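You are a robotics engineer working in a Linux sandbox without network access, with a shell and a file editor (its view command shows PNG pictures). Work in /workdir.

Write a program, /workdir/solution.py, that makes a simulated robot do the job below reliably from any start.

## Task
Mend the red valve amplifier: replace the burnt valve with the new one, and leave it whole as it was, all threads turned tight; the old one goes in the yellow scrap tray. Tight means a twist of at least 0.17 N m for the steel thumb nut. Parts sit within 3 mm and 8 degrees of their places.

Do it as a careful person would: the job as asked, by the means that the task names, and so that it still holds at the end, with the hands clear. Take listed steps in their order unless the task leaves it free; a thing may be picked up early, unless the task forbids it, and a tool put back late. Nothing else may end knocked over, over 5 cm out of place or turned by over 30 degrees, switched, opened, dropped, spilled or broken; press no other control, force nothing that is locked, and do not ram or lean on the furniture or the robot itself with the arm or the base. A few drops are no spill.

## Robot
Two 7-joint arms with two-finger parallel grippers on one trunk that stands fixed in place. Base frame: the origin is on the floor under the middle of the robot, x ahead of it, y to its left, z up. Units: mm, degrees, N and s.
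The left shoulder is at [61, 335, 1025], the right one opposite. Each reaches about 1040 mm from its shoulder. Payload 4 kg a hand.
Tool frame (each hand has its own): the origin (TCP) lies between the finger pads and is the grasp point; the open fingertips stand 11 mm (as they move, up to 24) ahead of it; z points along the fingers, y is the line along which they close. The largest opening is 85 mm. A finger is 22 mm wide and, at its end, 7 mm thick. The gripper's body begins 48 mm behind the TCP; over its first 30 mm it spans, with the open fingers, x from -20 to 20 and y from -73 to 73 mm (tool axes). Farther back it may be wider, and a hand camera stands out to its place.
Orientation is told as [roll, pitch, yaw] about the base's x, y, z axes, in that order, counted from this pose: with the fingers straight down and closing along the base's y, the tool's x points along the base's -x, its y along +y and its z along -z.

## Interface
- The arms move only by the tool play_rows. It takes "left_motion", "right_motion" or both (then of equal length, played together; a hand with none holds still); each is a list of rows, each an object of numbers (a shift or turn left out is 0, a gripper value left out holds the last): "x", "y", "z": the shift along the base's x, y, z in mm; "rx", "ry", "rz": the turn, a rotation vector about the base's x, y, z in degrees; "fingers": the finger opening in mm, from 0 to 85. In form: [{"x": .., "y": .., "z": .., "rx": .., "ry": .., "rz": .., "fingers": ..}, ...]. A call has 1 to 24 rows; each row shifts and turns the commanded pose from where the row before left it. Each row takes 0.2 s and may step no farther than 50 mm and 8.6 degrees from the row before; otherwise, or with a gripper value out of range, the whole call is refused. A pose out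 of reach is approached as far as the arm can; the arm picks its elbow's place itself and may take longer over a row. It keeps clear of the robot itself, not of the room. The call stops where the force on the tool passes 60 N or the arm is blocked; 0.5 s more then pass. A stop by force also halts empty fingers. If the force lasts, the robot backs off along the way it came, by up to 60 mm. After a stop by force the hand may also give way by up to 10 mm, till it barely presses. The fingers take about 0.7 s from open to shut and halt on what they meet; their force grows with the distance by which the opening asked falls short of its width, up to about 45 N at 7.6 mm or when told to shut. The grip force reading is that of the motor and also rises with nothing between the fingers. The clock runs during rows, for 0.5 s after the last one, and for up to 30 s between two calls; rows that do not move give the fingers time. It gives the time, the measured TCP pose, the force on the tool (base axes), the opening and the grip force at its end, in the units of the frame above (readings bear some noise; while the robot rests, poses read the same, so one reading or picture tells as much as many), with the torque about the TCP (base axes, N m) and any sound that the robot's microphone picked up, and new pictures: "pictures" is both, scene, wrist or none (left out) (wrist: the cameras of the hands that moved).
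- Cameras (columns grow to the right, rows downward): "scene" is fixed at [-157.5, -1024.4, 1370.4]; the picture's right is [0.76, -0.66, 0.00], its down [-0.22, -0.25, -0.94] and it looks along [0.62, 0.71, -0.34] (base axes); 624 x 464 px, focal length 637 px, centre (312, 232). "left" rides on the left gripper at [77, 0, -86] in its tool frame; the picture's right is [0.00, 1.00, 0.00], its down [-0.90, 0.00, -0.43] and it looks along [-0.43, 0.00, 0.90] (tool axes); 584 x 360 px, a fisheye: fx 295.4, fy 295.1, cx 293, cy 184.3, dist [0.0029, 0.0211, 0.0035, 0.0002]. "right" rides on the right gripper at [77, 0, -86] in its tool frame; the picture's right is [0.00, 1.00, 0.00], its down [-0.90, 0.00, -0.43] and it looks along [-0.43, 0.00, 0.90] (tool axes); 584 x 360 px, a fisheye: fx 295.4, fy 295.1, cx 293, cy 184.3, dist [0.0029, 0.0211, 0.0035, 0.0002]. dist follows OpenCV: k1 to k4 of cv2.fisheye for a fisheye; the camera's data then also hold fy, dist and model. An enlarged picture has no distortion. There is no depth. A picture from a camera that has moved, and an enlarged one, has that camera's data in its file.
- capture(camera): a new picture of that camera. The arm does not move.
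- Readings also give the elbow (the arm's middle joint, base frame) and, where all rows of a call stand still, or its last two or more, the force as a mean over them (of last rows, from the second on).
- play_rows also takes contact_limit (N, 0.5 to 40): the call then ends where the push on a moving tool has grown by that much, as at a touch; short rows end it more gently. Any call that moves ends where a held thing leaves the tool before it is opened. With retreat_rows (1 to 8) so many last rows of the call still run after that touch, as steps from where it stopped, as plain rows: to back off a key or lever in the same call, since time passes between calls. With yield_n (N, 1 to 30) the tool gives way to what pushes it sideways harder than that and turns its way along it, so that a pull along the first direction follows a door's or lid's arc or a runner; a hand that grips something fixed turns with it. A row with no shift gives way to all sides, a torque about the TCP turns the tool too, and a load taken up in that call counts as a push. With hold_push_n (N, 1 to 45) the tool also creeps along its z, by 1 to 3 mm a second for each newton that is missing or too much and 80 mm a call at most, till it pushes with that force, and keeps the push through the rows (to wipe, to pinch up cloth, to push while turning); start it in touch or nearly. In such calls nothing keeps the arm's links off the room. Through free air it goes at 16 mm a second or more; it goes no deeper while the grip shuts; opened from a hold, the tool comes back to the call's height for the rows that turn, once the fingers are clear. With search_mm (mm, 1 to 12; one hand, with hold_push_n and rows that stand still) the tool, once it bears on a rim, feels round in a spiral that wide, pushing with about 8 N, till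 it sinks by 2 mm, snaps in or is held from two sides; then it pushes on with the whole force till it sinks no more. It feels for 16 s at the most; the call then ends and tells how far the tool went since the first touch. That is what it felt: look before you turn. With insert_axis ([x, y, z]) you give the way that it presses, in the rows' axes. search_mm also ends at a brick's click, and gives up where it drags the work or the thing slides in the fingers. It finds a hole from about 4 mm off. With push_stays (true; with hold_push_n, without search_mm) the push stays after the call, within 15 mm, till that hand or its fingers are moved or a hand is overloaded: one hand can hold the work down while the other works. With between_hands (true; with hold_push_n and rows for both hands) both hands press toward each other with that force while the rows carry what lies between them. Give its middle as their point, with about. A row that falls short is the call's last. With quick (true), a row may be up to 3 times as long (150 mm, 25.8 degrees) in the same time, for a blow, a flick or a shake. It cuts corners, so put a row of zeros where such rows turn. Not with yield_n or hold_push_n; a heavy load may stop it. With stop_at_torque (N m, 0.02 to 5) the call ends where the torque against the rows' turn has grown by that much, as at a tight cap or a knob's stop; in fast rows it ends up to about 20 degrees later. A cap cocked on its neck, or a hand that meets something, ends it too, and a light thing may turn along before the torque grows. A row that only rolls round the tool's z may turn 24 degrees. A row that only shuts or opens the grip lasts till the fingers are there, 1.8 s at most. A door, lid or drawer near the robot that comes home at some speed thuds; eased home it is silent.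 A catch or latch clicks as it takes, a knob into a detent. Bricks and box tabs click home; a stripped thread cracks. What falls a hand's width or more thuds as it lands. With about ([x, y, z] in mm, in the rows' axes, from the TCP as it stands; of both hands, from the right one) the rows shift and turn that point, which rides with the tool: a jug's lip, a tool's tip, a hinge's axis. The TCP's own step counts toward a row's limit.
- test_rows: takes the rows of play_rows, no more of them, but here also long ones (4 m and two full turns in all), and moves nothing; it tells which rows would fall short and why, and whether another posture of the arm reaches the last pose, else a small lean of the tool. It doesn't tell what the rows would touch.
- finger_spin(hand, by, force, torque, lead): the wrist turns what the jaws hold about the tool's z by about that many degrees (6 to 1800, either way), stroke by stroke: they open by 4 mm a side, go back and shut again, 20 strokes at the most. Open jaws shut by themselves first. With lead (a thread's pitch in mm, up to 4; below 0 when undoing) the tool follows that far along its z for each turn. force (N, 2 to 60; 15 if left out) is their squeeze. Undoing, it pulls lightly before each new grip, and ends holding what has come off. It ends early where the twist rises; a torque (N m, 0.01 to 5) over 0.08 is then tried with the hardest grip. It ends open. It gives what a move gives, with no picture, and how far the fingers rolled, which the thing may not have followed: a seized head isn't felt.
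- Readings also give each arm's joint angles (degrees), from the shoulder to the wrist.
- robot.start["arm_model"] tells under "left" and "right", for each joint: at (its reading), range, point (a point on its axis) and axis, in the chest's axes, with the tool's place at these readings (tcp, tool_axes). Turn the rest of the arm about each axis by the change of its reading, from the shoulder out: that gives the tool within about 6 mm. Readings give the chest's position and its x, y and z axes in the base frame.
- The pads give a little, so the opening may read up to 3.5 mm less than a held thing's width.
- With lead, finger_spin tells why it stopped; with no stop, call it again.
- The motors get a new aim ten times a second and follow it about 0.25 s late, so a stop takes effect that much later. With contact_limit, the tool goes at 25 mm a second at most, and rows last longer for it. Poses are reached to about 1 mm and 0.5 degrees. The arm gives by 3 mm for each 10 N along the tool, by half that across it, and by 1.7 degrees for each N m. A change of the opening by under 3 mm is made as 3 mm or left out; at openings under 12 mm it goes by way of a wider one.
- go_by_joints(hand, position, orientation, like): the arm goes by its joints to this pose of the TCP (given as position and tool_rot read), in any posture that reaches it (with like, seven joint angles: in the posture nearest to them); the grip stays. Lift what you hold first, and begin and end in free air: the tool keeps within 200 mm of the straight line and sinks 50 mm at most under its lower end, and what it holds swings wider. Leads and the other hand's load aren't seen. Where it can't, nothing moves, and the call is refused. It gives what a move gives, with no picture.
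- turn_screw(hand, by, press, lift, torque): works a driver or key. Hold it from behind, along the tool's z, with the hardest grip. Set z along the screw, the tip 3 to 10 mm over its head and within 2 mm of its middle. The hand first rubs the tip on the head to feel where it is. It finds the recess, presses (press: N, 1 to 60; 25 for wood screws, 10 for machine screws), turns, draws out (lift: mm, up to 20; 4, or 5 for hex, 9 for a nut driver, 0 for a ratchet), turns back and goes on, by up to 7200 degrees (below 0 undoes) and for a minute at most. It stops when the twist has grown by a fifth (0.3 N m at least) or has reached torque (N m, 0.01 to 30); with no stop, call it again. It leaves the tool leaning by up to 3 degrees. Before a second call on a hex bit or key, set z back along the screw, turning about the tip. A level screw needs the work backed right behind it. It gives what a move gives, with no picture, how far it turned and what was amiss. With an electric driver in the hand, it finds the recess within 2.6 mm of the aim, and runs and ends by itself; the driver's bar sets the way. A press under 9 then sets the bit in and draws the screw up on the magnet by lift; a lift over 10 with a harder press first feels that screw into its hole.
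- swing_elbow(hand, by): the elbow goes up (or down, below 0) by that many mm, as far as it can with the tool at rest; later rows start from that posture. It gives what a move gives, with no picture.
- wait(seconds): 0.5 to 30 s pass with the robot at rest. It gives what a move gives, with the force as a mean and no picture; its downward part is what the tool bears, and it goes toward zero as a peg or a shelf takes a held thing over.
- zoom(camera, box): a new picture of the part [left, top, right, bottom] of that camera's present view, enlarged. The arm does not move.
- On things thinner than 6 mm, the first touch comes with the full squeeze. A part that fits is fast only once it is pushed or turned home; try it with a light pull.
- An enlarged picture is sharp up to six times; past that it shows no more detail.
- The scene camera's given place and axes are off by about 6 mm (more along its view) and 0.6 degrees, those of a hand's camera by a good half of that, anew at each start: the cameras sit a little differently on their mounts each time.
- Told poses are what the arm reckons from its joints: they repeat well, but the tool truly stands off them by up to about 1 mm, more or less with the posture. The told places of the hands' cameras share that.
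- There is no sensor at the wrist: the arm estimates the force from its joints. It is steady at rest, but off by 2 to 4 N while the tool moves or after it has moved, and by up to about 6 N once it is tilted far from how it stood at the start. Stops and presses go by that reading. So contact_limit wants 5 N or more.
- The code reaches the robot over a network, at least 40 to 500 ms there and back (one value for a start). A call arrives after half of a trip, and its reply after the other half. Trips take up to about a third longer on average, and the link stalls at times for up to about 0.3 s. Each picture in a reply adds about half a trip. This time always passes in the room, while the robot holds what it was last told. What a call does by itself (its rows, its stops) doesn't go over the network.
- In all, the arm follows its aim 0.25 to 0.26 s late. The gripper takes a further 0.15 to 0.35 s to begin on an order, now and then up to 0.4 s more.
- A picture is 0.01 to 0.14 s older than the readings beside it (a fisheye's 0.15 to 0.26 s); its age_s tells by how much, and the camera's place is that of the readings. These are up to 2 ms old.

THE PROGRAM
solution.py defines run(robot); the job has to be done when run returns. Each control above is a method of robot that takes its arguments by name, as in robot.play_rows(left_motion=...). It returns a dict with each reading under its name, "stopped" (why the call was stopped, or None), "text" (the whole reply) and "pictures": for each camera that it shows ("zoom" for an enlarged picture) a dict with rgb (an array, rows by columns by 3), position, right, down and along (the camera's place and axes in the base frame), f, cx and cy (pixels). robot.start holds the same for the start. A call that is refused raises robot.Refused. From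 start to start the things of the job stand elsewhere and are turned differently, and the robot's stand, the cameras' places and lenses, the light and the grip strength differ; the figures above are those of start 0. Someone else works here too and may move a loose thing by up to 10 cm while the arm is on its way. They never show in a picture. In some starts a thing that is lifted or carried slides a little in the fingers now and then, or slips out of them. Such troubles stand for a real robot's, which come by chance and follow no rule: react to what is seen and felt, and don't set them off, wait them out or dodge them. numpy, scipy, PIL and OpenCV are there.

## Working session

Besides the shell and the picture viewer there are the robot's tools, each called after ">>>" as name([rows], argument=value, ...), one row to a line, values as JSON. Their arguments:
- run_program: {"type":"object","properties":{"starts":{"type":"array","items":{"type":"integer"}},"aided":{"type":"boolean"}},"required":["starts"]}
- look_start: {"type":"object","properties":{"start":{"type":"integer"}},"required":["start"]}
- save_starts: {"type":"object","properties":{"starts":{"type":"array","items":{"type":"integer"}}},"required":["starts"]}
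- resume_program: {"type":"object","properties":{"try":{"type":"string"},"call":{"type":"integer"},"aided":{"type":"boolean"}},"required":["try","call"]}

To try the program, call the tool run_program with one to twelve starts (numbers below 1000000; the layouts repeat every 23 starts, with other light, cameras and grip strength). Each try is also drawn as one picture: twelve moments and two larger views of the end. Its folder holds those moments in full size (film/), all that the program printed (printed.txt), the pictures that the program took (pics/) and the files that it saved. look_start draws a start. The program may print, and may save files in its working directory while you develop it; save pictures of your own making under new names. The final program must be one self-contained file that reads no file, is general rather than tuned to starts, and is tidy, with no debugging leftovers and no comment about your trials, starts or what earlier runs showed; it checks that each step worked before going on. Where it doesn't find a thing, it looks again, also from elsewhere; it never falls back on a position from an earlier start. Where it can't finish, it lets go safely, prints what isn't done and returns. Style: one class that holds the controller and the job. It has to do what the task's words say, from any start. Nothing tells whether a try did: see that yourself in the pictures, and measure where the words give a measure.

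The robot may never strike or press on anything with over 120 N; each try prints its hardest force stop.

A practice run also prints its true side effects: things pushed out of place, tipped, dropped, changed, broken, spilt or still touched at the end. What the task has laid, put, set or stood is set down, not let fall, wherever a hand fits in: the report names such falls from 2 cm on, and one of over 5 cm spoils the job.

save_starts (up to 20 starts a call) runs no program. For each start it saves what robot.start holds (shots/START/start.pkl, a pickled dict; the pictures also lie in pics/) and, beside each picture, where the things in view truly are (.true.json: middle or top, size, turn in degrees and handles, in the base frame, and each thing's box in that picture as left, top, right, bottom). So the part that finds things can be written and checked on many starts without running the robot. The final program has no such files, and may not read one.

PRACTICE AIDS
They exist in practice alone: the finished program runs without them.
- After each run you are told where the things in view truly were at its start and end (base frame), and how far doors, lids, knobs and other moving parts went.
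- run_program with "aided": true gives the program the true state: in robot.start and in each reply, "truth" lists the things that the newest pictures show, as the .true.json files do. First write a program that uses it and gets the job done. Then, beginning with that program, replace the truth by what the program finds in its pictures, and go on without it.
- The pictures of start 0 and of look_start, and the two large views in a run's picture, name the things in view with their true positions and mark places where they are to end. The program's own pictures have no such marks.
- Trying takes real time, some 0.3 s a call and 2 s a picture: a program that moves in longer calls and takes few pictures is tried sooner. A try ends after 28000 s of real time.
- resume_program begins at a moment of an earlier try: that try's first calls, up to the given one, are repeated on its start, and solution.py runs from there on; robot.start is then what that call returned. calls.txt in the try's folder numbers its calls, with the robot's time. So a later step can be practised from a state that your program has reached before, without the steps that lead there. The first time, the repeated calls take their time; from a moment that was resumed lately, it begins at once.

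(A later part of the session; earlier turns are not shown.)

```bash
        """How far the arm stays from its limits at tool poses; below 0 where it does not reach."""
        margins = []
        for swivel in 5, 40:
            joints, stretch, _ = posture(hand, self.shoulders[hand], poses, swivel)
            twist, bend, roll = np.moveaxis(joints[..., 4:], -1, 0)
            margins += [STRETCH - stretch, stretch - 330, 140 - abs(twist), 3 * (112 - bend), 3 * (bend - 12),
                        168 - abs(roll)]
        return np.min(margins, 0)

    def within_reach(self, hand, poses):
        """The poses, drawn toward the shoulder as far as the arm's length asks."""
        span = where(poses) - WRIST * poses[..., :3, 2] - self.shoulders[hand]
        level = norm(span[..., :2], axis=-1)
        excess = np.maximum(0, level - np.sqrt(np.maximum(STRETCH ** 2 - span[..., 2] ** 2, 1)))
        return frame(position=-span * [1, 1, 0] * (excess / level)[..., None]) @ poses

    def gap(self, points, things):
        gaps = [distance(thing.kind.solids, place(inv(thing.pose), points)) for thing in things]
        return np.min(gaps + [np.full(points.shape[:-1], 1000.)], 0)

    def room(self, poses, spheres, slack=0):
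        """How far spheres that ride with the tool stay from all else; the table counts as slack farther."""
        centres = place(poses, spheres[:, :3])
        gaps = np.minimum(self.gap(centres, self.others(self.held)), centres[..., 2] - self.table + slack)
        return (gaps - spheres[:, 3]).min(-1)

    def load(self, hand):
        """The hand and what it holds as spheres in the tool's frame."""
        spheres = hand_spheres(self.state[hand + '_width'])
        if self.held is None:
            return spheres
        points = place(inv(self.grip), body_points(self.held.kind.solids))
        return np.r_[spheres, np.c_[points, np.zeros(len(points))]]

    def merit(self, hand, poses, kind):
        """How well the open hand can come down to each of the tool poses; -inf where it cannot."""
        ease = np.minimum(self.ease(hand, poses), self.ease(hand, shift(z=kind.lift) @ poses))
        room = np.where(ease > 0, 8., 0)
        for height in 0, 12, 30:
            open_ = room > 1
            if open_.any():
                room[open_] = np.minimum(room[open_], self.room(
                    shift(z=height) @ poses[open_], hand_spheres(kind.width + 12), 4))
        return np.where(room > 1, np.minimum(ease, 30) / 30 + room / 4, -np.inf)

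    # ------------------------------------------------------------ moving

    def call(self, control, **arguments):
        reply = getattr(self.robot, control)(**arguments)
        self.state.update(reply)
        self.heard += str(reply.get('heard', ''))
        if self.held is not None:
            thing = self.held
            thing.pose = self.tool(self.hand) @ inv(self.grip)
            if self.state[self.hand + '_width'] < thing.kind.width * .55:
                self.held = None
                raise RuntimeError(f'the {thing.name} slipped out of the fingers')
        return reply

    def play(self, rows, **options):
        """Play rows with the hand in use; gives the reason of a stop."""
        for first in range(0, len(rows), 24):
            stopped = self.call('play_rows', **{self.hand + '_motion': rows[first:first + 24]}, **options)['stopped']
            if stopped:
                return stopped

    def here(self):
        return self.tool(self.hand)

    def fingers(self, opening):
        self.play([{'fingers': float(opening)}, {}])

    def glide(self, goal, step=30, **options):
        return self.play(as_rows(self.here(), sweep(self.here(), goal, step)) + [{}], **options)

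    def settle(self, goal):
        for _ in range(3):
            error = between(self.here(), goal)
            if norm(error[:3]) < .6 and norm(error[3:]) < .4:
                break
            self.glide(goal)

    def descend(self, goal, step):
        """Go down to a goal or to a touch; a stop that proves to be no touch is passed."""
        for _ in range(4):
            height = self.here()[2, 3]
            if not self.glide(goal, step, contact_limit=7) or height - self.here()[2, 3] < 1.5:
                break
        return self.here()[2, 3] - goal[2, 3]

    def rise(self, height, step=20):
        self.glide(self.within_reach(self.hand, shift(z=height) @ self.here()), step)

    def use(self, hand):
        """Make a hand the one in use, with the other one out of the way."""
        if self.hand not in (None, hand):
            self.travel(self.rest(self.hand))
        self.hand = hand

    def rest(self, hand):
        x, y, _ = self.shoulders[hand]
        return shift(x + 480, y * 1.4, self.table + 270) @ pointing(np.sign(y) * 15, 20, 180)

    def jump(self, goal):
        """Go to a pose by the joints, into the arm's easiest posture."""
        like = posture(self.hand, self.shoulders[self.hand], goal, 20)[0]
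        angles = Rotation.from_matrix(goal[:3, :3] @ DOWN).as_euler('xyz', degrees=True)
        self.call('go_by_joints', hand=self.hand, position=where(goal).tolist(), orientation=angles.tolist(),
                  like=like.tolist())

    def route(self, goal, level, extra_roll):
        """The legs of a way up to a level, across and down to a goal."""
        start = self.here()
        corners = [start] + [shift(z=max(0, level - pose[2, 3])) @ pose for pose in (start, goal)] + [goal]
        legs = [sweep(a, b, 35, extra_roll * (number == 1)) for number, (a, b) in enumerate(zip(corners, corners[1:]))]
        return [self.within_reach(self.hand, leg) for leg in legs]

    def travel(self, goal):
        """Go to a pose by the lowest way that is clear."""
        spheres, start = self.load(self.hand), self.here()
        ends = np.minimum(self.room(np.array([start, goal]), spheres), 8) - 3
        for extra_roll in 0, 1:
            for level in np.arange(min(start[2, 3], goal[2, 3]), self.table + 400, 20):
                legs = self.route(goal, level, extra_roll)
                needs = ends[0], 16, ends[1]
                if all(self.room(leg, spheres).min() > need for leg, need in zip(legs, needs)):
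                    break
            poses = np.concatenate(legs)
            trial = as_rows(start, poses[::-(len(poses) // 24 + 1)][::-1])
            if 'short' not in self.robot.test_rows(**{self.hand + '_motion': trial})['text']:
                rows = [row for begin, leg in zip([start, legs[0][-1], legs[1][-1]], legs)
                        for row in as_rows(begin, leg) + [{}]]
                break
        else:
            up, across, _ = self.route(goal, self.table + 290, 0)
            self.glide(up[-1])
            self.jump(across[-1])
            rows = as_rows(self.here(), self.within_reach(self.hand, sweep(self.here(), goal, 30)))
        stopped = self.play(rows + [{}])
        if stopped or norm(where(self.here()) - where(goal)) > 15:
            raise RuntimeError(f'the {self.hand} hand did not get there: {stopped}')

    # ------------------------------------------------------------ looking

    def picture(self, target=None, span=None):
        """A view from the hand in use: the whole one, or one enlarged to a span round a target."""
        hand, tool = self.hand, self.here()
        if span is None:
            picture = self.call('capture', camera=hand)['pictures'][hand]
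        else:
            lens, point = self.lenses[hand], place(inv(tool @ self.cameras[hand]), target)
            size = np.array(lens['rgb'].shape[1::-1])
            half = min(lens['f'] * np.arctan(span / norm(point)), size[1] / 2 - 2)
            centre = np.clip(pixels(lens, point), half + 1, size - half - 1)
            picture = self.call('zoom', camera=hand, box=[*(centre - half).tolist(), *(centre + half).tolist()])
            picture = picture['pictures']['zoom']
        spheres = hand_spheres(self.state[hand + '_width'])
        return as_view(picture, self.mounts[hand], np.c_[place(tool, spheres[:, :3]), spheres[:, 3]])

    def look(self, hand, target, span, side=0, roll=0, whole=False):
        """A view of a target from one side, with the hand leaning so that its shadow falls short."""
        self.use(hand)
        if self.state[hand + '_width'] < 80:
            self.fingers(85)
        azimuth, lean, back = combinations(range(-90, 91, 15), range(20, 71, 5), range(0, 161, 40))
        poses = shift(*target) @ pointing(heading(target - self.shoulders[hand]) + azimuth, lean, 180 + roll)
        poses = poses @ shift(z=-back - np.clip(1.5 * span, 150, 300))
        cost = abs(azimuth - side) / 30 + abs(lean - 35) / 10 + back / 50 + 100 * (self.ease(hand, poses) < 5)
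        for index in np.argsort(cost)[:80]:
            if cost[index] < 100 and self.room(poses[index], hand_spheres(85)) > 25:
                self.travel(poses[index])
                return self.picture(target, None if whole else span)
        raise RuntimeError(f'the {hand} hand cannot look there')

    def looks(self, hand, target, span):
        return [self.look(hand, target, span, side, side) for side in (-30, 30)]

    def surface(self, point):
        """The height of what a thing would rest on at a point."""
        for thing, part in (self.amplifier, CHASSIS), (self.tray, TRAY.solids[0]):
            if thing.pose is not None:
                x, y, _ = place(inv(thing.pose), point)
                if abs(x - part.x) < part.a and abs(y - part.y) < part.b:
                    return thing.pose[2, 3] + max(part.top, 0)
        return self.table

    def fitted(self, kind, pose, views, others, doubt=(8, 8, .5, 0, 0, 8)):
        """A pose laid onto the views, and how well they bear it out."""
        for search in max(kind.size / 16, 5), 1:
            sights = [sight(view, kind.solids, pose, others) for view in views]
            if min(len(points) for _, points, _ in sights) < 25:
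                return 0, pose
            centre = np.concatenate([points for _, points, _ in sights]).mean(0)
            motion, _, support = align(sights, shift(*centre), doubt, search)
            pose = motion @ pose
            if support.mean() < .3:
                break
        return support.mean(), pose

    def spot(self, thing, views, centre, radius):
        """Find a thing near a centre in views; tells whether it is there."""
        kind, parts = thing.kind, [thing]
        if thing is self.amplifier:
            parts = [part for part in self.things if part.seated]
            kind = kind._replace(solids=[solid for part in parts for solid in moved(part.kind.solids, part.seat)])
        others = self.others(*parts)
        best = (0, None) if thing.pose is None else self.fitted(kind, thing.pose, views, others)
        if best[0] < SURE:
            surfaces = {self.table} | {self.surface(point) for point in chart(centre, radius, 0, 25).reshape(-1, 3)}
            for surface in surfaces if kind.grips is not None else [self.table]:
                for stances, height in kind.stances:
                    poses = seek(kind, shift(z=surface) @ stances, surface + height, views, centre, radius)
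                    poses = [pose for pose in poses if self.plausible(thing, pose, surface, others)]
                    best = max([best] + [self.fitted(kind, pose, views, others) for pose in poses[:5]],
                               key=lambda fit: fit[0])
        if best[0] < SEEN:
            return False
        for part in parts:
            part.pose = best[1] @ part.seat if thing is self.amplifier else best[1]
        return True

    def plausible(self, thing, pose, surface, others):
        """Whether a thing could rest at a pose: on that surface, and within nothing else."""
        if thing.kind.grips is not None and abs(self.surface(place(pose, thing.kind.middle)) - surface) > 2:
            return False
        return self.gap(place(pose, body_points(thing.kind.solids)), others).min() > -6

    def scan(self, thing, hand, centre, radius, focus=None):
        """Look for a thing from two sides; the new valve is sought together with its holder."""
        hand = hand or self.nearest_hand(centre)
        if focus is not None:
            return self.spot(thing, self.looks(hand, place(thing.pose, focus), 110), middle(thing), radius)
        if thing is not self.new:
            return self.spot(thing, self.looks(hand, centre, radius + thing.kind.size), centre, radius)
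        views = self.looks(hand, centre, max(radius + VALVE.size, 100))
        last, self.new.pose = self.new.pose, None
        self.spot(self.holder, views, centre, max(radius, 90))
        if self.holder.pose is not None:
            support, pose = self.fitted(VALVE, self.holder.pose @ IN_HOLDER, views, self.others())
            last = pose if support > SEEN else last
        self.new.pose = last
        return self.spot(self.new, views, centre, radius)

    def locate(self, thing, hand=None, focus=None, hint=None):
        """Find a thing afresh: where it was, then round about, and at last all over the table."""
        if thing.pose is not None:
            hint = middle(thing)
            hint[2] = self.surface(hint) + 20
            if self.scan(thing, hand, middle(thing) if thing.seated else hint, 25, focus):
                return
        areas = chart(hint, 600, self.table + 20, 200).reshape(-1, 3)
        areas = [area for area in sorted(areas, key=lambda area: norm(area - hint)) if self.worth_a_look(area)]
        for area in [hint] + areas:
            if self.scan(thing, None, area, 130) and self.scan(thing, hand, middle(thing), 25, focus):
                return
        raise RuntimeError(f'the {thing.name} is nowhere to be seen')

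    def worth_a_look(self, point):
        near = norm(point - self.shoulders[self.nearest_hand(point)]) < 950 and point[0] > 250
        return near and (self.margins is None or self.margin(chart(point, 80, 0, 40)).max() > 15)

    def inspect(self):
        """Measure how the held thing sits in the fingers."""
        thing, tool = self.held, self.here()
        view = self.picture(middle(thing), thing.kind.size + 20)
        found = sight(view, thing.kind.solids, thing.pose, [])
        if len(found[1]) > 20:
            motion, _, support = align([found], tool @ shift(z=12), (3, .2, 3, .3, 3, .3), 8)
            if support[0] > SEEN:
                thing.pose = motion @ thing.pose
                self.grip = inv(thing.pose) @ tool

    # ------------------------------------------------------------ getting to know the table

    def survey(self):
        grid = chart((650, 0), 900, self.table + CHASSIS_HEIGHT, 10)
        redness = 0
        for picture in self.robot.start['pictures'].values():
            shown, bright, red, yellow = tints(as_view(picture, frame(), np.zeros((0, 4))), grid)
            redness += ndimage.gaussian_filter(1. * (shown & (bright > 50) & (red > .55) & (red > 2 * yellow)), 8)
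        hint = grid[np.unravel_index(np.argmax(redness), redness.shape)]
        reach = {hand: norm(hint - self.shoulders[hand]) for hand in HANDS}
        self.hands = [hand for hand in HANDS if reach[hand] < min(reach.values()) + 250]
        for self.hand in self.hands:
            self.jump(self.rest(self.hand))
        self.hand = None
        self.locate(self.amplifier, hint=hint)
        views = []
        for hand in sorted(self.hands, key=lambda hand: hand != self.hand):
            ends = [nut for nut in self.nuts if self.nearest_hand(middle(nut)) == hand]
            self.calibrate(hand, middle(min(self.nuts, key=lambda nut: norm(middle(nut) - self.shoulders[hand]))))
            for nut in ends:
                for beyond, side in (1.5, -20), (3.2, 20):
                    target = place(self.amplifier.pose, [nut.seat[0, 3] * beyond, 70, -CHASSIS_HEIGHT])
                    views.append(self.look(hand, target, 200, side, whole=True))
        tray = self.map_table(views)
        self.locate(self.tray, hint=tray)
        self.locate(self.new, hint=place(self.amplifier.pose, [330, 40, 20 - CHASSIS_HEIGHT]))
        if self.holder.pose is None:
            self.locate(self.holder, hint=middle(self.new))

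    def calibrate(self, hand, target):
        """Learn how a camera sits on its hand, from views of the amplifier all round a target."""
        parts = [part for part in self.things if part.seated]
        solids = [solid for part in parts for solid in moved(part.kind.solids, part.seat)]
        views = [self.look(hand, target, 115, side, roll) for side, roll in ((-45, -80), (0, 0), (45, 80))]
        sights = [sight(view, solids, self.amplifier.pose, []) for view in views]
        motion, mount, support = align(sights, shift(*target), (10, 10, 1, 0, 0, 3), 14, MOUNT_DOUBT)
        if support.min() < SEEN:
            raise RuntimeError('the amplifier is not where it was')
        self.mounts[hand] = self.mounts[hand] @ mount
        for part in parts:
            part.pose = motion @ part.pose
        self.table = self.amplifier.pose[2, 3] - CHASSIS_HEIGHT

    def map_table(self, views):
        """Note where the table is bare and where cloth lies; gives the place that looks most like the tray."""
        self.ground = chart(middle(self.amplifier), 900, self.table, 5)
        near = norm(self.ground - middle(self.amplifier), axis=2) < 450
        bare, blue, yellow = np.zeros((3,) + near.shape, bool)
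        for view in views:
            shown, bright, warm, golden = tints(view, self.ground)
            shown &= norm(self.ground - where(view.pose), axis=2) < 2 * (view.pose[2, 3] - self.table)
            wood = shown & near & (bright > 70) & (abs(warm - .3) < .2) & (abs(golden - .5) < .4)
            bright, warm, golden = (values - np.median(values[wood]) for values in (np.log(bright + 5), warm, golden))
            bare |= shown & (bright > -.75) & (abs(warm) < .17) & (abs(golden + .05) < .3)
            blue |= shown & (bright > -1.2) & (warm + golden < -1.2)
            yellow |= shown & (bright > -.6) & (golden > .35) & (warm < 0)
        labels, _ = ndimage.label(ndimage.binary_opening(ndimage.median_filter(bare, 3), iterations=2))
        self.margins = 5 * ndimage.distance_transform_edt(labels == np.bincount(labels[labels > 0]).argmax())
        labels, count = ndimage.label(ndimage.binary_opening(blue & (self.margins == 0), iterations=2))
        for label in range(1, count + 1):
            (x, y), (a, b), angle = cv2.minAreaRect(self.ground[labels == label][:, :2].astype(np.float32))
            cloth = Kind([Solid(0, 0, a / 2 + 5, b / 2 + 5, 0, 65)], (0, 0, 0), max(a, b) / 2, [])
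            self.add('cloth', cloth, pose=shift(x, y, self.table) @ turn('z', angle))
        yellowness = ndimage.gaussian_filter(1. * yellow, 10)
        return self.ground[np.unravel_index(np.argmax(yellowness), yellowness.shape)]

    def margin(self, points):
        """How far points lie inside the bare part of the table."""
        cells = np.round((points[..., :2] - self.ground[0, 0, :2]) / 5).astype(int).clip(0, len(self.margins) - 1)
        return self.margins[cells[..., 1], cells[..., 0]]

    def free_places(self, thing):
        """Poses in which a thing could wait on the table, and how good each is."""
        kind = thing.kind
        stances = {id(GUARD): headings(15), id(NUT): NUT.spins[::2]}.get(id(kind), kind.stances[0][0][::3])
        spots = self.ground[::7, ::7][self.margins[::7, ::7] > 30]
        spots = spots[np.min([norm(spots - self.shoulders[hand], axis=1) for hand in self.hands], 0) < 830]
        goals = (frame(position=spots)[:, None] @ stances).reshape(-1, 4, 4)
        outline = body_points([part._replace(top=part.foot) for part in kind.solids])
        margin = self.margin(place(goals, outline)).min(1)
        goals, margin = goals[margin > 25], margin[margin > 25]
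        gap = self.gap(place(goals, outline), self.others(thing)).min(1)
        worth = np.minimum(gap, 100) / 40 + np.minimum(margin, 60) / 40 - norm(where(goals) - middle(thing), axis=1) / 250
        if kind is GUARD:
            worth -= abs(wrapped(heading(goals[:, :3, 0]) - heading(thing.pose[:3, 0]))) / 90
        return goals[gap > 25], worth[gap > 25]

    # ------------------------------------------------------------ taking and putting

    def best_grasp(self, thing, goals, worth, hands):
        """The hand and its pose that take a thing best so that it can go to one of the goals, or None."""
        kind, best, choice = thing.kind, -np.inf, None
        takes = thing.pose @ kind.spins[:, None] @ kind.grips
        for hand in hands:
            take = self.merit(hand, takes, kind)
            usable = np.flatnonzero(take.max(0) > -np.inf)
            pose, thing.pose = thing.pose, None
            put = self.merit(hand, goals[:, None] @ kind.grips[usable], kind) + np.reshape(worth, (-1, 1))
            thing.pose = pose
            for index, total in zip(usable, take.max(0)[usable] + put.max(0, initial=-np.inf)):
                if total > best:
                    best, choice = total, (hand, take[:, index].argmax(), index)
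        return choice

    def take(self, thing, goals, worth=0, hands=None):
        """Pick a thing up so that it can go to one of the goals."""
        choice = self.best_grasp(thing, goals, worth, hands or self.hands)
        if choice is None:
            raise RuntimeError(f'there is no way to take the {thing.name}')
        hand, spin, index = choice
        thing.pose = thing.pose @ thing.kind.spins[spin]
        self.reach(hand, thing.pose @ thing.kind.grips[index], thing.kind)
        self.fingers(0)
        if abs(self.state[hand + '_width'] - thing.kind.width) > 4:
            raise RuntimeError(f'the fingers missed the {thing.name}')
        self.lift(thing)

    def reach(self, hand, grasp, kind):
        self.use(hand)
        self.travel(shift(z=kind.lift) @ grasp)
        self.fingers(kind.width + 12)
        self.descend(shift(z=35) @ grasp, 8)
        self.settle(shift(z=35) @ grasp)
        if self.descend(grasp, 4) > 3:
            raise RuntimeError('the fingers met something on their way down')

    def lift(self, thing):
        tool = self.here()
        offset = place(inv(tool), middle(thing))[1]
        self.held, self.grip = thing, inv(thing.pose) @ tool @ shift(y=offset)
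        thing.seated, thing.hand = False, self.hand
        self.glide(shift(z=24) @ tool, 4)
        self.glide(shift(z=thing.kind.lift) @ tool, 15)

    def lower(self, goals, worth=0, near=12):
        """Bring the held thing down onto the best of the goals; gives how much too high it stands."""
        kind = self.held.kind
        merit = self.merit(self.hand, goals @ self.grip, kind) + worth
        merit -= [norm(between(self.here(), goal @ self.grip)[3:]) / 360 for goal in goals]
        if not len(goals) or merit.max() == -np.inf:
            raise RuntimeError(f'there is no way to put the {self.held.name} down')
        goal = goals[merit.argmax()]
        self.travel(shift(z=kind.lift) @ goal @ self.grip)
        self.inspect()
        self.settle(shift(z=kind.lift) @ goal @ self.grip)
        if self.descend(shift(z=near) @ goal @ self.grip, 8) < 3:
            self.settle(shift(z=near) @ goal @ self.grip)
            self.descend(shift(z=-8) @ goal @ self.grip, 2.5)
        return self.held.pose[2, 3] - goal[2, 3]

    def release(self):
        kind, self.held = self.held.kind, None
        self.fingers(kind.width + 12)
        self.rise(kind.lift)

    def set_down(self, goals, worth=0):
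        if self.lower(goals, worth) > 6:
            raise RuntimeError(f'something is in the way of the {self.held.name}')
        self.release()

    def fetch(self, thing, goals, hands=None):
        """Have a thing in hand for one of the goals, making room for the fingers where that is needed."""
        if self.held is thing:
            return
        self.locate(thing, thing.hand)
        hands = hands or self.hands
        if self.best_grasp(thing, goals, 0, hands) is None:
            self.make_room(thing, goals, hands)
            self.locate(thing, thing.hand)
        self.take(thing, goals, 0, hands)

    def make_room(self, thing, goals, hands):
        """Move the holder a little aside, or else lay the thing where it is easier to take."""
        home, options = self.holder.pose, []
        for aside in (headings(30) @ shift(x=30))[:, :3, 3] if thing is self.new and not self.holder.hand else []:
            self.holder.pose = shift(*aside) @ home
            gap = self.gap(place(self.holder.pose, body_points(HOLDER.solids[:1])), self.others(self.holder))
            if gap[gap > -100].min() > 4 and self.best_grasp(thing, goals, 0, hands):
                options.append((gap.min(), self.holder.pose))
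        self.holder.pose = home
        if options:
            worth, places = map(np.array, zip(*options))
            self.take(self.holder, places, worth / 10)
            self.set_down(places, worth / 10)
        else:
            self.park(thing)

    def park(self, thing):
        """Put a thing on a free place of the table."""
        if self.held is not thing:
            if thing.seated:
                self.locate(self.amplifier, focus=where(thing.seat))
            else:
                self.locate(thing, thing.hand)
            self.take(thing, *self.free_places(thing))
        self.set_down(*self.free_places(thing))

    # ------------------------------------------------------------ the thumb nuts

    def nut_grasp(self, nut, hands):
        """The hand and its pose, in the middle of a stroke, that turn a nut best on its stud."""
        poses = self.amplifier.pose @ nut.seat @ grips([8], 20, [0])
        strokes = poses[:, None] @ turn('z', np.array([-STROKE, 0, STROKE]) / 2)
        ease = {(hand, index): self.ease(hand, strokes[index]).min() for hand in hands for index in range(2)}
        hand, index = max(ease, key=ease.get)
        return hand, poses[index]

    def stroke(self, grasp, sense, height, regrip=True):
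        """One stroke round a nut, which stands at a height over its seat; sense 1 tightens."""
        begin = shift(z=height) @ grasp @ turn('z', -sense * STROKE / 2)
        back = sweep(self.here(), begin, 20)[::-2][::-1]
        rows = [{'fingers': NUT.width + 9.}] + as_rows(self.here(), back) + [{'fingers': 0.}] if regrip else []
        stopped = self.play(rows + [{'rz': -sense * STROKE / 4}] * 4)
        if stopped or abs(self.state[self.hand + '_width'] - NUT.width) > 4:
            raise RuntimeError(f'the nut cannot be turned: {stopped}')

    def comes_along(self):
        """Whether the gripped thing follows a light pull."""
        height = self.here()[2, 3]
        self.play([{'z': 4.}, {}, {}])
        return self.here()[2, 3] - height > 2.5

    def remove_nut(self, nut):
        if nut.seated:
            hand, _ = self.nut_grasp(nut, self.hands)
            self.locate(self.amplifier, hand, where(nut.seat))
            hand, grasp = self.nut_grasp(nut, [hand])
            self.reach(hand, grasp, NUT)
            for _ in range(24):
                for _ in range(3):
                    height = min(nut.strokes * PITCH / 6, 5)
                    self.stroke(grasp, -1, height)
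                    nut.strokes += 1
                if self.comes_along():
                    break
            else:
                raise RuntimeError(f'the {nut.name} does not come off')
            nut.pose = self.here() @ inv(NUT.grips[0])
            self.lift(nut)
        self.park(nut)

    def fit_nut(self, nut):
        hand, _ = self.nut_grasp(nut, self.hands)
        if self.held is not nut:
            self.locate(self.amplifier, hand, where(nut.seat))
        hand, grasp = self.nut_grasp(nut, [hand])
        if nut.seated:
            self.reach(hand, grasp, NUT)
        else:
            self.start_nut(nut, hand, grasp)
        self.tighten(nut, grasp)
        self.rise(NUT.lift)

    def start_nut(self, nut, hand, grasp):
        """Set a nut on its stud and turn it till the thread holds."""
        begin = grasp @ turn('z', -STROKE / 2)
        self.fetch(nut, (begin @ inv(NUT.grips[0]))[None], [hand])
        spin = turn('z', heading((inv(nut.seat) @ inv(self.amplifier.pose) @ begin @ inv(self.grip))[:3, 0]))
        goal = self.amplifier.pose @ nut.seat @ shift(z=5) @ spin
        if self.lower(goal[None], near=14) > 3:
            self.play([{}] * 4, hold_push_n=8, search_mm=5)
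        if nut.pose[2, 3] - goal[2, 3] > 3.5 or norm(where(nut.pose) - where(goal)) > 7:
            raise RuntimeError(f'the {nut.name} missed its stud')
        self.held = None
        self.stroke(grasp, 1, 5, regrip=False)
        for _ in range(4):
            self.stroke(grasp, 1, 4.5)
        if self.comes_along():
            nut.pose = self.here() @ inv(NUT.grips[0])
            self.lift(nut)
            raise RuntimeError(f'the thread of the {nut.name} did not catch')
        nut.seated, nut.pose = True, self.amplifier.pose @ nut.seat
        nut.strokes -= 5

    def tighten(self, nut, grasp):
        """Run a nut down nearly as far as it was undone, and on till it resists twice."""
        while nut.strokes > 7:
            self.stroke(grasp, 1, min(nut.strokes * PITCH / 6, 5))
            nut.strokes -= 1
        firm = 0
        for _ in range(30):
            self.fingers(NUT.width + 9)
            self.glide(grasp @ turn('z', -STROKE / 2))
            reply = self.call('finger_spin', hand=self.hand, by=STROKE - 2, lead=PITCH, torque=TIGHT)
            firm = firm + 1 if 'twist' in (reply['stopped'] or '') else 0
            if firm == 2:
                return
        raise RuntimeError(f'the {nut.name} does not get tight')

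    # ------------------------------------------------------------ the valves and the guard

    def scrap_valve(self):
        if self.held is not self.burnt:
            self.locate(self.tray)
        goals = self.tray.pose @ shift(z=TRAY_FLOOR) @ VALVE.stances[0][0]
        if self.burnt.seated:
            self.locate(self.amplifier, self.nearest_hand(middle(self.tray)), where(SOCKET))
            self.take(self.burnt, goals)
        self.fetch(self.burnt, goals)
        self.set_down(goals)

    def fit_valve(self):
        if self.held is not self.new:
            self.locate(self.amplifier, self.nearest_hand(middle(self.new)), where(SOCKET))
        goals = self.amplifier.pose @ SOCKET @ VALVE.spins
        self.fetch(self.new, goals)
        self.heard = ''
        self.lower(goals, near=20)
        self.play([{}] * 6, hold_push_n=22, search_mm=5, insert_axis=[0, 0, -1])
        if 'snap' not in self.heard:
            raise RuntimeError('the new valve did not go home')
        self.release()
        self.new.seated = True

    def fit_guard(self):
        if self.held is not self.guard:
            self.locate(self.amplifier, self.guard.hand)
        self.fetch(self.guard, self.amplifier.pose[None])
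        if self.lower(self.amplifier.pose[None], near=24) > 5:
            self.play([{}] * 4, hold_push_n=8, search_mm=4, insert_axis=[0, 0, -1])
        if self.guard.pose[2, 3] - self.amplifier.pose[2, 3] > 5:
            raise RuntimeError('the guard missed its studs')
        self.release()
        self.guard.seated = True

    # ------------------------------------------------------------ the job

    def recover(self, start_over):
        """Get clear after a mishap; a thing in hand is kept unless the step is to start over."""
        if self.hand is None:
            return
        if self.held is None:
            self.fingers(min(self.state[self.hand + '_width'] + 12, 85))
        self.rise(self.held.kind.lift if self.held else 50)
        if self.held and start_over:
            self.park(self.held)

    def persist(self, step, *arguments):
        for attempt in range(6):
            try:
                if attempt:
                    self.recover(attempt % 2 == 0)
                step(*arguments)
                return True
            except (RuntimeError, self.robot.Refused) as mishap:
                print(f'{mishap}')
        return False

    def steps(self):
        return [('look over the table', self.survey),
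                *((f'take off the {nut.name}', self.remove_nut, nut) for nut in self.nuts),
                ('take off the guard', self.park, self.guard),
                ('lay the burnt valve in the tray', self.scrap_valve),
                ('fit the new valve', self.fit_valve),
                ('put the guard back', self.fit_guard),
                *((f'screw the {nut.name} tight', self.fit_nut, nut) for nut in self.nuts)]

    def finish(self):
        if self.held:
            self.park(self.held)
        if self.hand:
            self.travel(self.rest(self.hand))

    def run(self):
        steps = self.steps()
        while steps and self.persist(*steps[0][1:]):
            steps.pop(0)
        self.persist(self.finish)
        print('Not done: ' + '; '.join(step[0] for step in steps) if steps else 'The amplifier is mended.')


def run(robot):
    Repair(robot).run()
E
sed -i 's/^POSE_DOUBT = .*/&\nSEEN, SURE = .5, .65/' src/p0_head.py
cat > dev/hooks.py <<'E'


# ================= dev hooks
import pickle, time, builtins, traceback, os
np.set_printoptions(precision=1, suppress=True, linewidth=200)
_log = open('log.txt', 'a', buffering=1)
def log(*a): _log.write(' '.join(map(str, a)) + '\n')
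def print(*a): log('!!', *a); builtins.print(*a)
NAMES = {'amplifier': 'red valve amplifier', 'guard': 'black valve guard', 'right thumb nut': 'steel thumb nut', 'left thumb nut': 'steel thumb nut', 'burnt valve': 'burnt valve', 'new valve': 'new valve', 'valve holder': 'wooden valve holder', 'scrap tray': 'yellow scrap tray'}
CENTRE = {'amplifier': (0, 29, 3), 'guard': (0, 0, 44), 'valve holder': (0, 0, 12.5), 'scrap tray': (0, 0, 15)}
class Dev(Repair):
    calls = 0; npic = 0; events = []
    def error(s, thing):
        if thing.pose is None: return None
        c = place(thing.pose, CENTRE.get(thing.name, thing.kind.middle))
        T = [t for t in s.state.get('truth') or [] if t['name'] == NAMES.get(thing.name) and 'centre' in t]
        if not T: return c
        t = min(T, key=lambda t: norm(c - t['centre']))
        return f"at {c} err {c - t['centre']} yaw {heading(thing.pose[:3, 0]):.1f}/{t['yaw']} tilt {tilt(thing.pose):.1f}/{t['tilt']}"
    def call(s, control, **a):
        try: r = super().call(control, **a)
        finally:
            s.calls += 1
            if s.state.get('stopped') and control not in ('zoom', 'capture'): log('    stop', control, s.state['stopped'][:110], where(s.here()))
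        if r.get('heard'): log('    heard', r['heard'], s.state['time_s'])
        if control == 'go_by_joints': log('    jump', s.state[s.hand + '_joint angles'])
        return r
    def picture(s, *a):
        v = super().picture(*a); v.n = s.npic; s.npic += 1
        os.makedirs('v', exist_ok=True)
        p = dict(v.lens); p['rgb'] = cv2.imencode('.png', p['rgb'])[1]
        pickle.dump(dict(pic=p, pose=v.pose, tool=s.here(), hand=s.hand, width=s.state[s.hand + '_width'], truth=s.state.get('truth'), held=s.held and s.held.name, grip=s.grip,
                         things={t.name: (t.pose, t.seated) for t in s.things}), open(f'v/{v.n}.pkl', 'wb'))
        return v
    def fitted(s, *a, **k):
        r = super().fitted(*a, **k); s.fits.append(round(float(r[0]), 2)); return r
    fits = []
    def spot(s, thing, views, centre, radius):
        t = time.process_time(); r = super().spot(thing, views, centre, radius)
        log(f'  spot {thing.name} r{radius} {s.hand} views', [v.n for v in views], r, s.fits, s.error(thing), f'cpu {time.process_time() - t:.1f}'); s.fits = []
        return r
    def inspect(s):
        g = s.grip; s.picture(middle(s.held), 20) if 0 else None
        before = s.held.pose; super().inspect(); after = s.held.pose
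        s.held.pose = before; e0 = s.error(s.held); s.held.pose = after
        log('  inspect', s.held.name, 'view', s.npic - 1, 'change', between(inv(g), inv(s.grip)), '\n     was', e0, '\n     now', s.error(s.held))
    def calibrate(s, hand, target):
        super().calibrate(hand, target); log('  calibrate', hand, between(frame(), s.mounts[hand]), s.error(s.guard))
    def best_grasp(s, thing, *a):
        t = time.process_time(); r = super().best_grasp(thing, *a)
        if r: g = thing.kind.grips[r[2]]; log('  grasp', thing.name, r[0], 'lean', round(180 - tilt(g)), 'camera', 'top' if g[2, 0] > 0 else 'below', 'h', round(place(g, [0, 0, 16])[2]), f'cpu {time.process_time() - t:.1f}')
        else: log('  no grasp', thing.name)
        return r
    def lower(s, *a, **k):
        r = super().lower(*a, **k); log('  lowered', s.held.name, round(r, 1), s.error(s.held), 'joints', np.round(s.state[s.hand + '_joint angles'])); return r
    def lift(s, thing):
        log('  lift', thing.name, s.hand, 'strokes', thing.strokes, 'width', s.state[s.hand + '_width'], 'force', s.state[s.hand + '_grasp_force'], 'joints', np.round(s.state[s.hand + '_joint angles'])); super().lift(thing)
    def persist(s, step, *a):
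        log(f"== {step.__name__} {[t.name for t in a]} t {s.state['time_s']} cpu {time.process_time():.0f} wall {time.time() - s.t0:.0f}")
        s.save(step.__name__)
        return super().persist(step, *a)
    def save(s, tag):
        d = {k: v for k, v in s.__dict__.items() if k not in ('robot', 'state', 'lenses')}
        pickle.dump(dict(d, time=s.state['time_s'], lenses={h: dict(l) for h, l in s.lenses.items()}, shoulders=s.shoulders, kinds=None,
                         things=[dict(vars(t), kind=None if t.name != 'cloth' else [tuple(p) for p in t.kind.solids]) for t in s.things], **{k: None for k in ('amplifier', 'guard', 'nuts', 'burnt', 'new', 'holder', 'tray', 'held')}), open(f'state{s.stepno}.pkl', 'wb'))
        s.stepno += 1
    stepno = 0
    def restore(s, path):
        d = pickle.load(open(path, 'rb'))
        for k in ('mounts', 'hands', 'hand', 'table', 'ground', 'margins', 'lenses', 'cameras', 'stepno'): setattr(s, k, d[k])
        for k, t in enumerate(d['things']):
            if t['name'] == 'cloth': s.add('cloth', Kind([Solid(*p) for p in t['kind']], (0, 0, 0), 100, []), pose=t['pose'])
            else: vars(s.things[k]).update({a: b for a, b in t.items() if a != 'kind'})
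    def steps(s): return super().steps()[s.stepno:LAST]
def run(robot):
    if RESUME:
        d = pickle.load(open(RESUME, 'rb')); robot.start.setdefault('pictures', {}).update(d['lenses'])
        if 'arm_model' not in robot.start: robot.start['arm_model'] = {h: {'point': [0, d['shoulders'][h] - robot.start['chest position']]} for h in HANDS}
    j = Dev(robot); j.t0 = time.time()
    if RESUME: j.restore(RESUME)
    j.run()
    log('end', j.state['time_s'], 'wall', round(time.time() - j.t0))
E
cat > build.sh <<'E'
#!/bin/bash
# build.sh            -> final ; build.sh dev [LAST] [RESUME]
cd /workdir
cat src/p0_head.py src/p1_geometry.py src/p2_parts.py src/p3_vision.py src/p4_job.py > solution.py
if [ "$1" = dev ]; then cat dev/hooks.py >> solution.py; echo "LAST = ${2:-None}" >> solution.py; if [ -n "$3" ]; then echo "RESUME = '/workdir/runs/$3.pkl'" >> solution.py; else echo "RESUME = None" >> solution.py; fi; [ -f dev/extra.py ] && cat dev/extra.py >> solution.py; fi
python -m py_compile solution.py && wc -l solution.py
E
chmod +x build.sh; ./build.sh dev; python - <<'E'
import pickle,glob
exec(''.join(open(f'/workdir/src/{n}.py').read() for n in ('p0_head','p1_geometry','p2_parts','p3_vision')))
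import json
E=[]
for k in range(43):
    st=pickle.load(open(f'/workdir/shots/{k}/start.pkl','rb'))
    grid = chart((650, 0), 900, 796, 10); redness = 0
    for picture in st['pictures'].values():
        shown, bright, red, yellow = tints(as_view(picture, frame(), np.zeros((0, 4))), grid)
        redness += ndimage.gaussian_filter(1. * (shown & (bright > 50) & (red > .55) & (red > 2 * yellow)), 8)
    hint = grid[np.unravel_index(np.argmax(redness), redness.shape)]
    T=[t for f in glob.glob(f'/workdir/shots/{k}/pics/*.true.json') for t in (lambda j:j if isinstance(j,list) else j.get('things',j))(json.load(open(f))) if t['name']=='red valve amplifier']
    E.append((k,(hint[:2]-T[0]['centre'][:2]).round().astype(int).tolist(),round(redness.max(),2)) if T else (k,hint))
print(E)
E
```

```text
1248 solution.py
[(0, [-30, -126], np.float64(0.55)), (1, [-10, -105], np.float64(0.53)), (2, [-24, 99], np.float64(0.54)), (3, [-37, -101], np.float64(0.43)), (4, [11, -87], np.float64(0.52)), (5, [-12, 92], np.float64(0.52)), (6, [-5, 63], np.float64(0.54)), (7, [3, -105], np.float64(0.55)), (8, [-11, 100], np.float64(0.52)), (9, [8, -114], np.float64(0.47)), (10, [80, 62], np.float64(0.61)), (11, [17, 107], np.float64(0.45)), (12, [-23, -103], np.float64(0.49)), (13, [-8, 108], np.float64(0.48)), (14, [-28, 101], np.float64(0.36)), (15, [-1, -112], np.float64(0.63)), (16, [2, 91], np.float64(0.45)), (17, [-10, -97], np.float64(0.51)), (18, [-71, -44], np.float64(0.56)), (19, [13, -89], np.float64(0.57)), (20, [-16, 87], np.float64(0.54)), (21, [-13, -107], np.float64(0.52)), (22, [0, -108], np.float64(0.51)), (23, [-10, -116], np.float64(0.49)), (24, [-20, -115], np.float64(0.52)), (25, [-14, -111], np.float64(0.53)), (26, [-27, -91], np.float64(0.56)), (27, [-29, 93], np.float64(0.64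)), (28, [-12, 102], np.float64(0.53)), (29, [5, -97], np.float64(0.54)), (30, [23, -95], np.float64(0.52)), (31, [-21, 110], np.float64(0.36)), (32, [8, -104], np.float64(0.51)), (33, [-81, -48], np.float64(0.54)), (34, [-3, -103], np.float64(0.53)), (35, [-23, 97], np.float64(0.56)), (36, [-8, 78], np.float64(0.5)), (37, [-8, 81], np.float64(0.6)), (38, [-1, 78], np.float64(0.51)), (39, [12, 101], np.float64(0.47)), (40, [0, -87], np.float64(0.55)), (41, [88, 55], np.float64(0.61)), (42, [3, -99], np.float64(0.53))]
```

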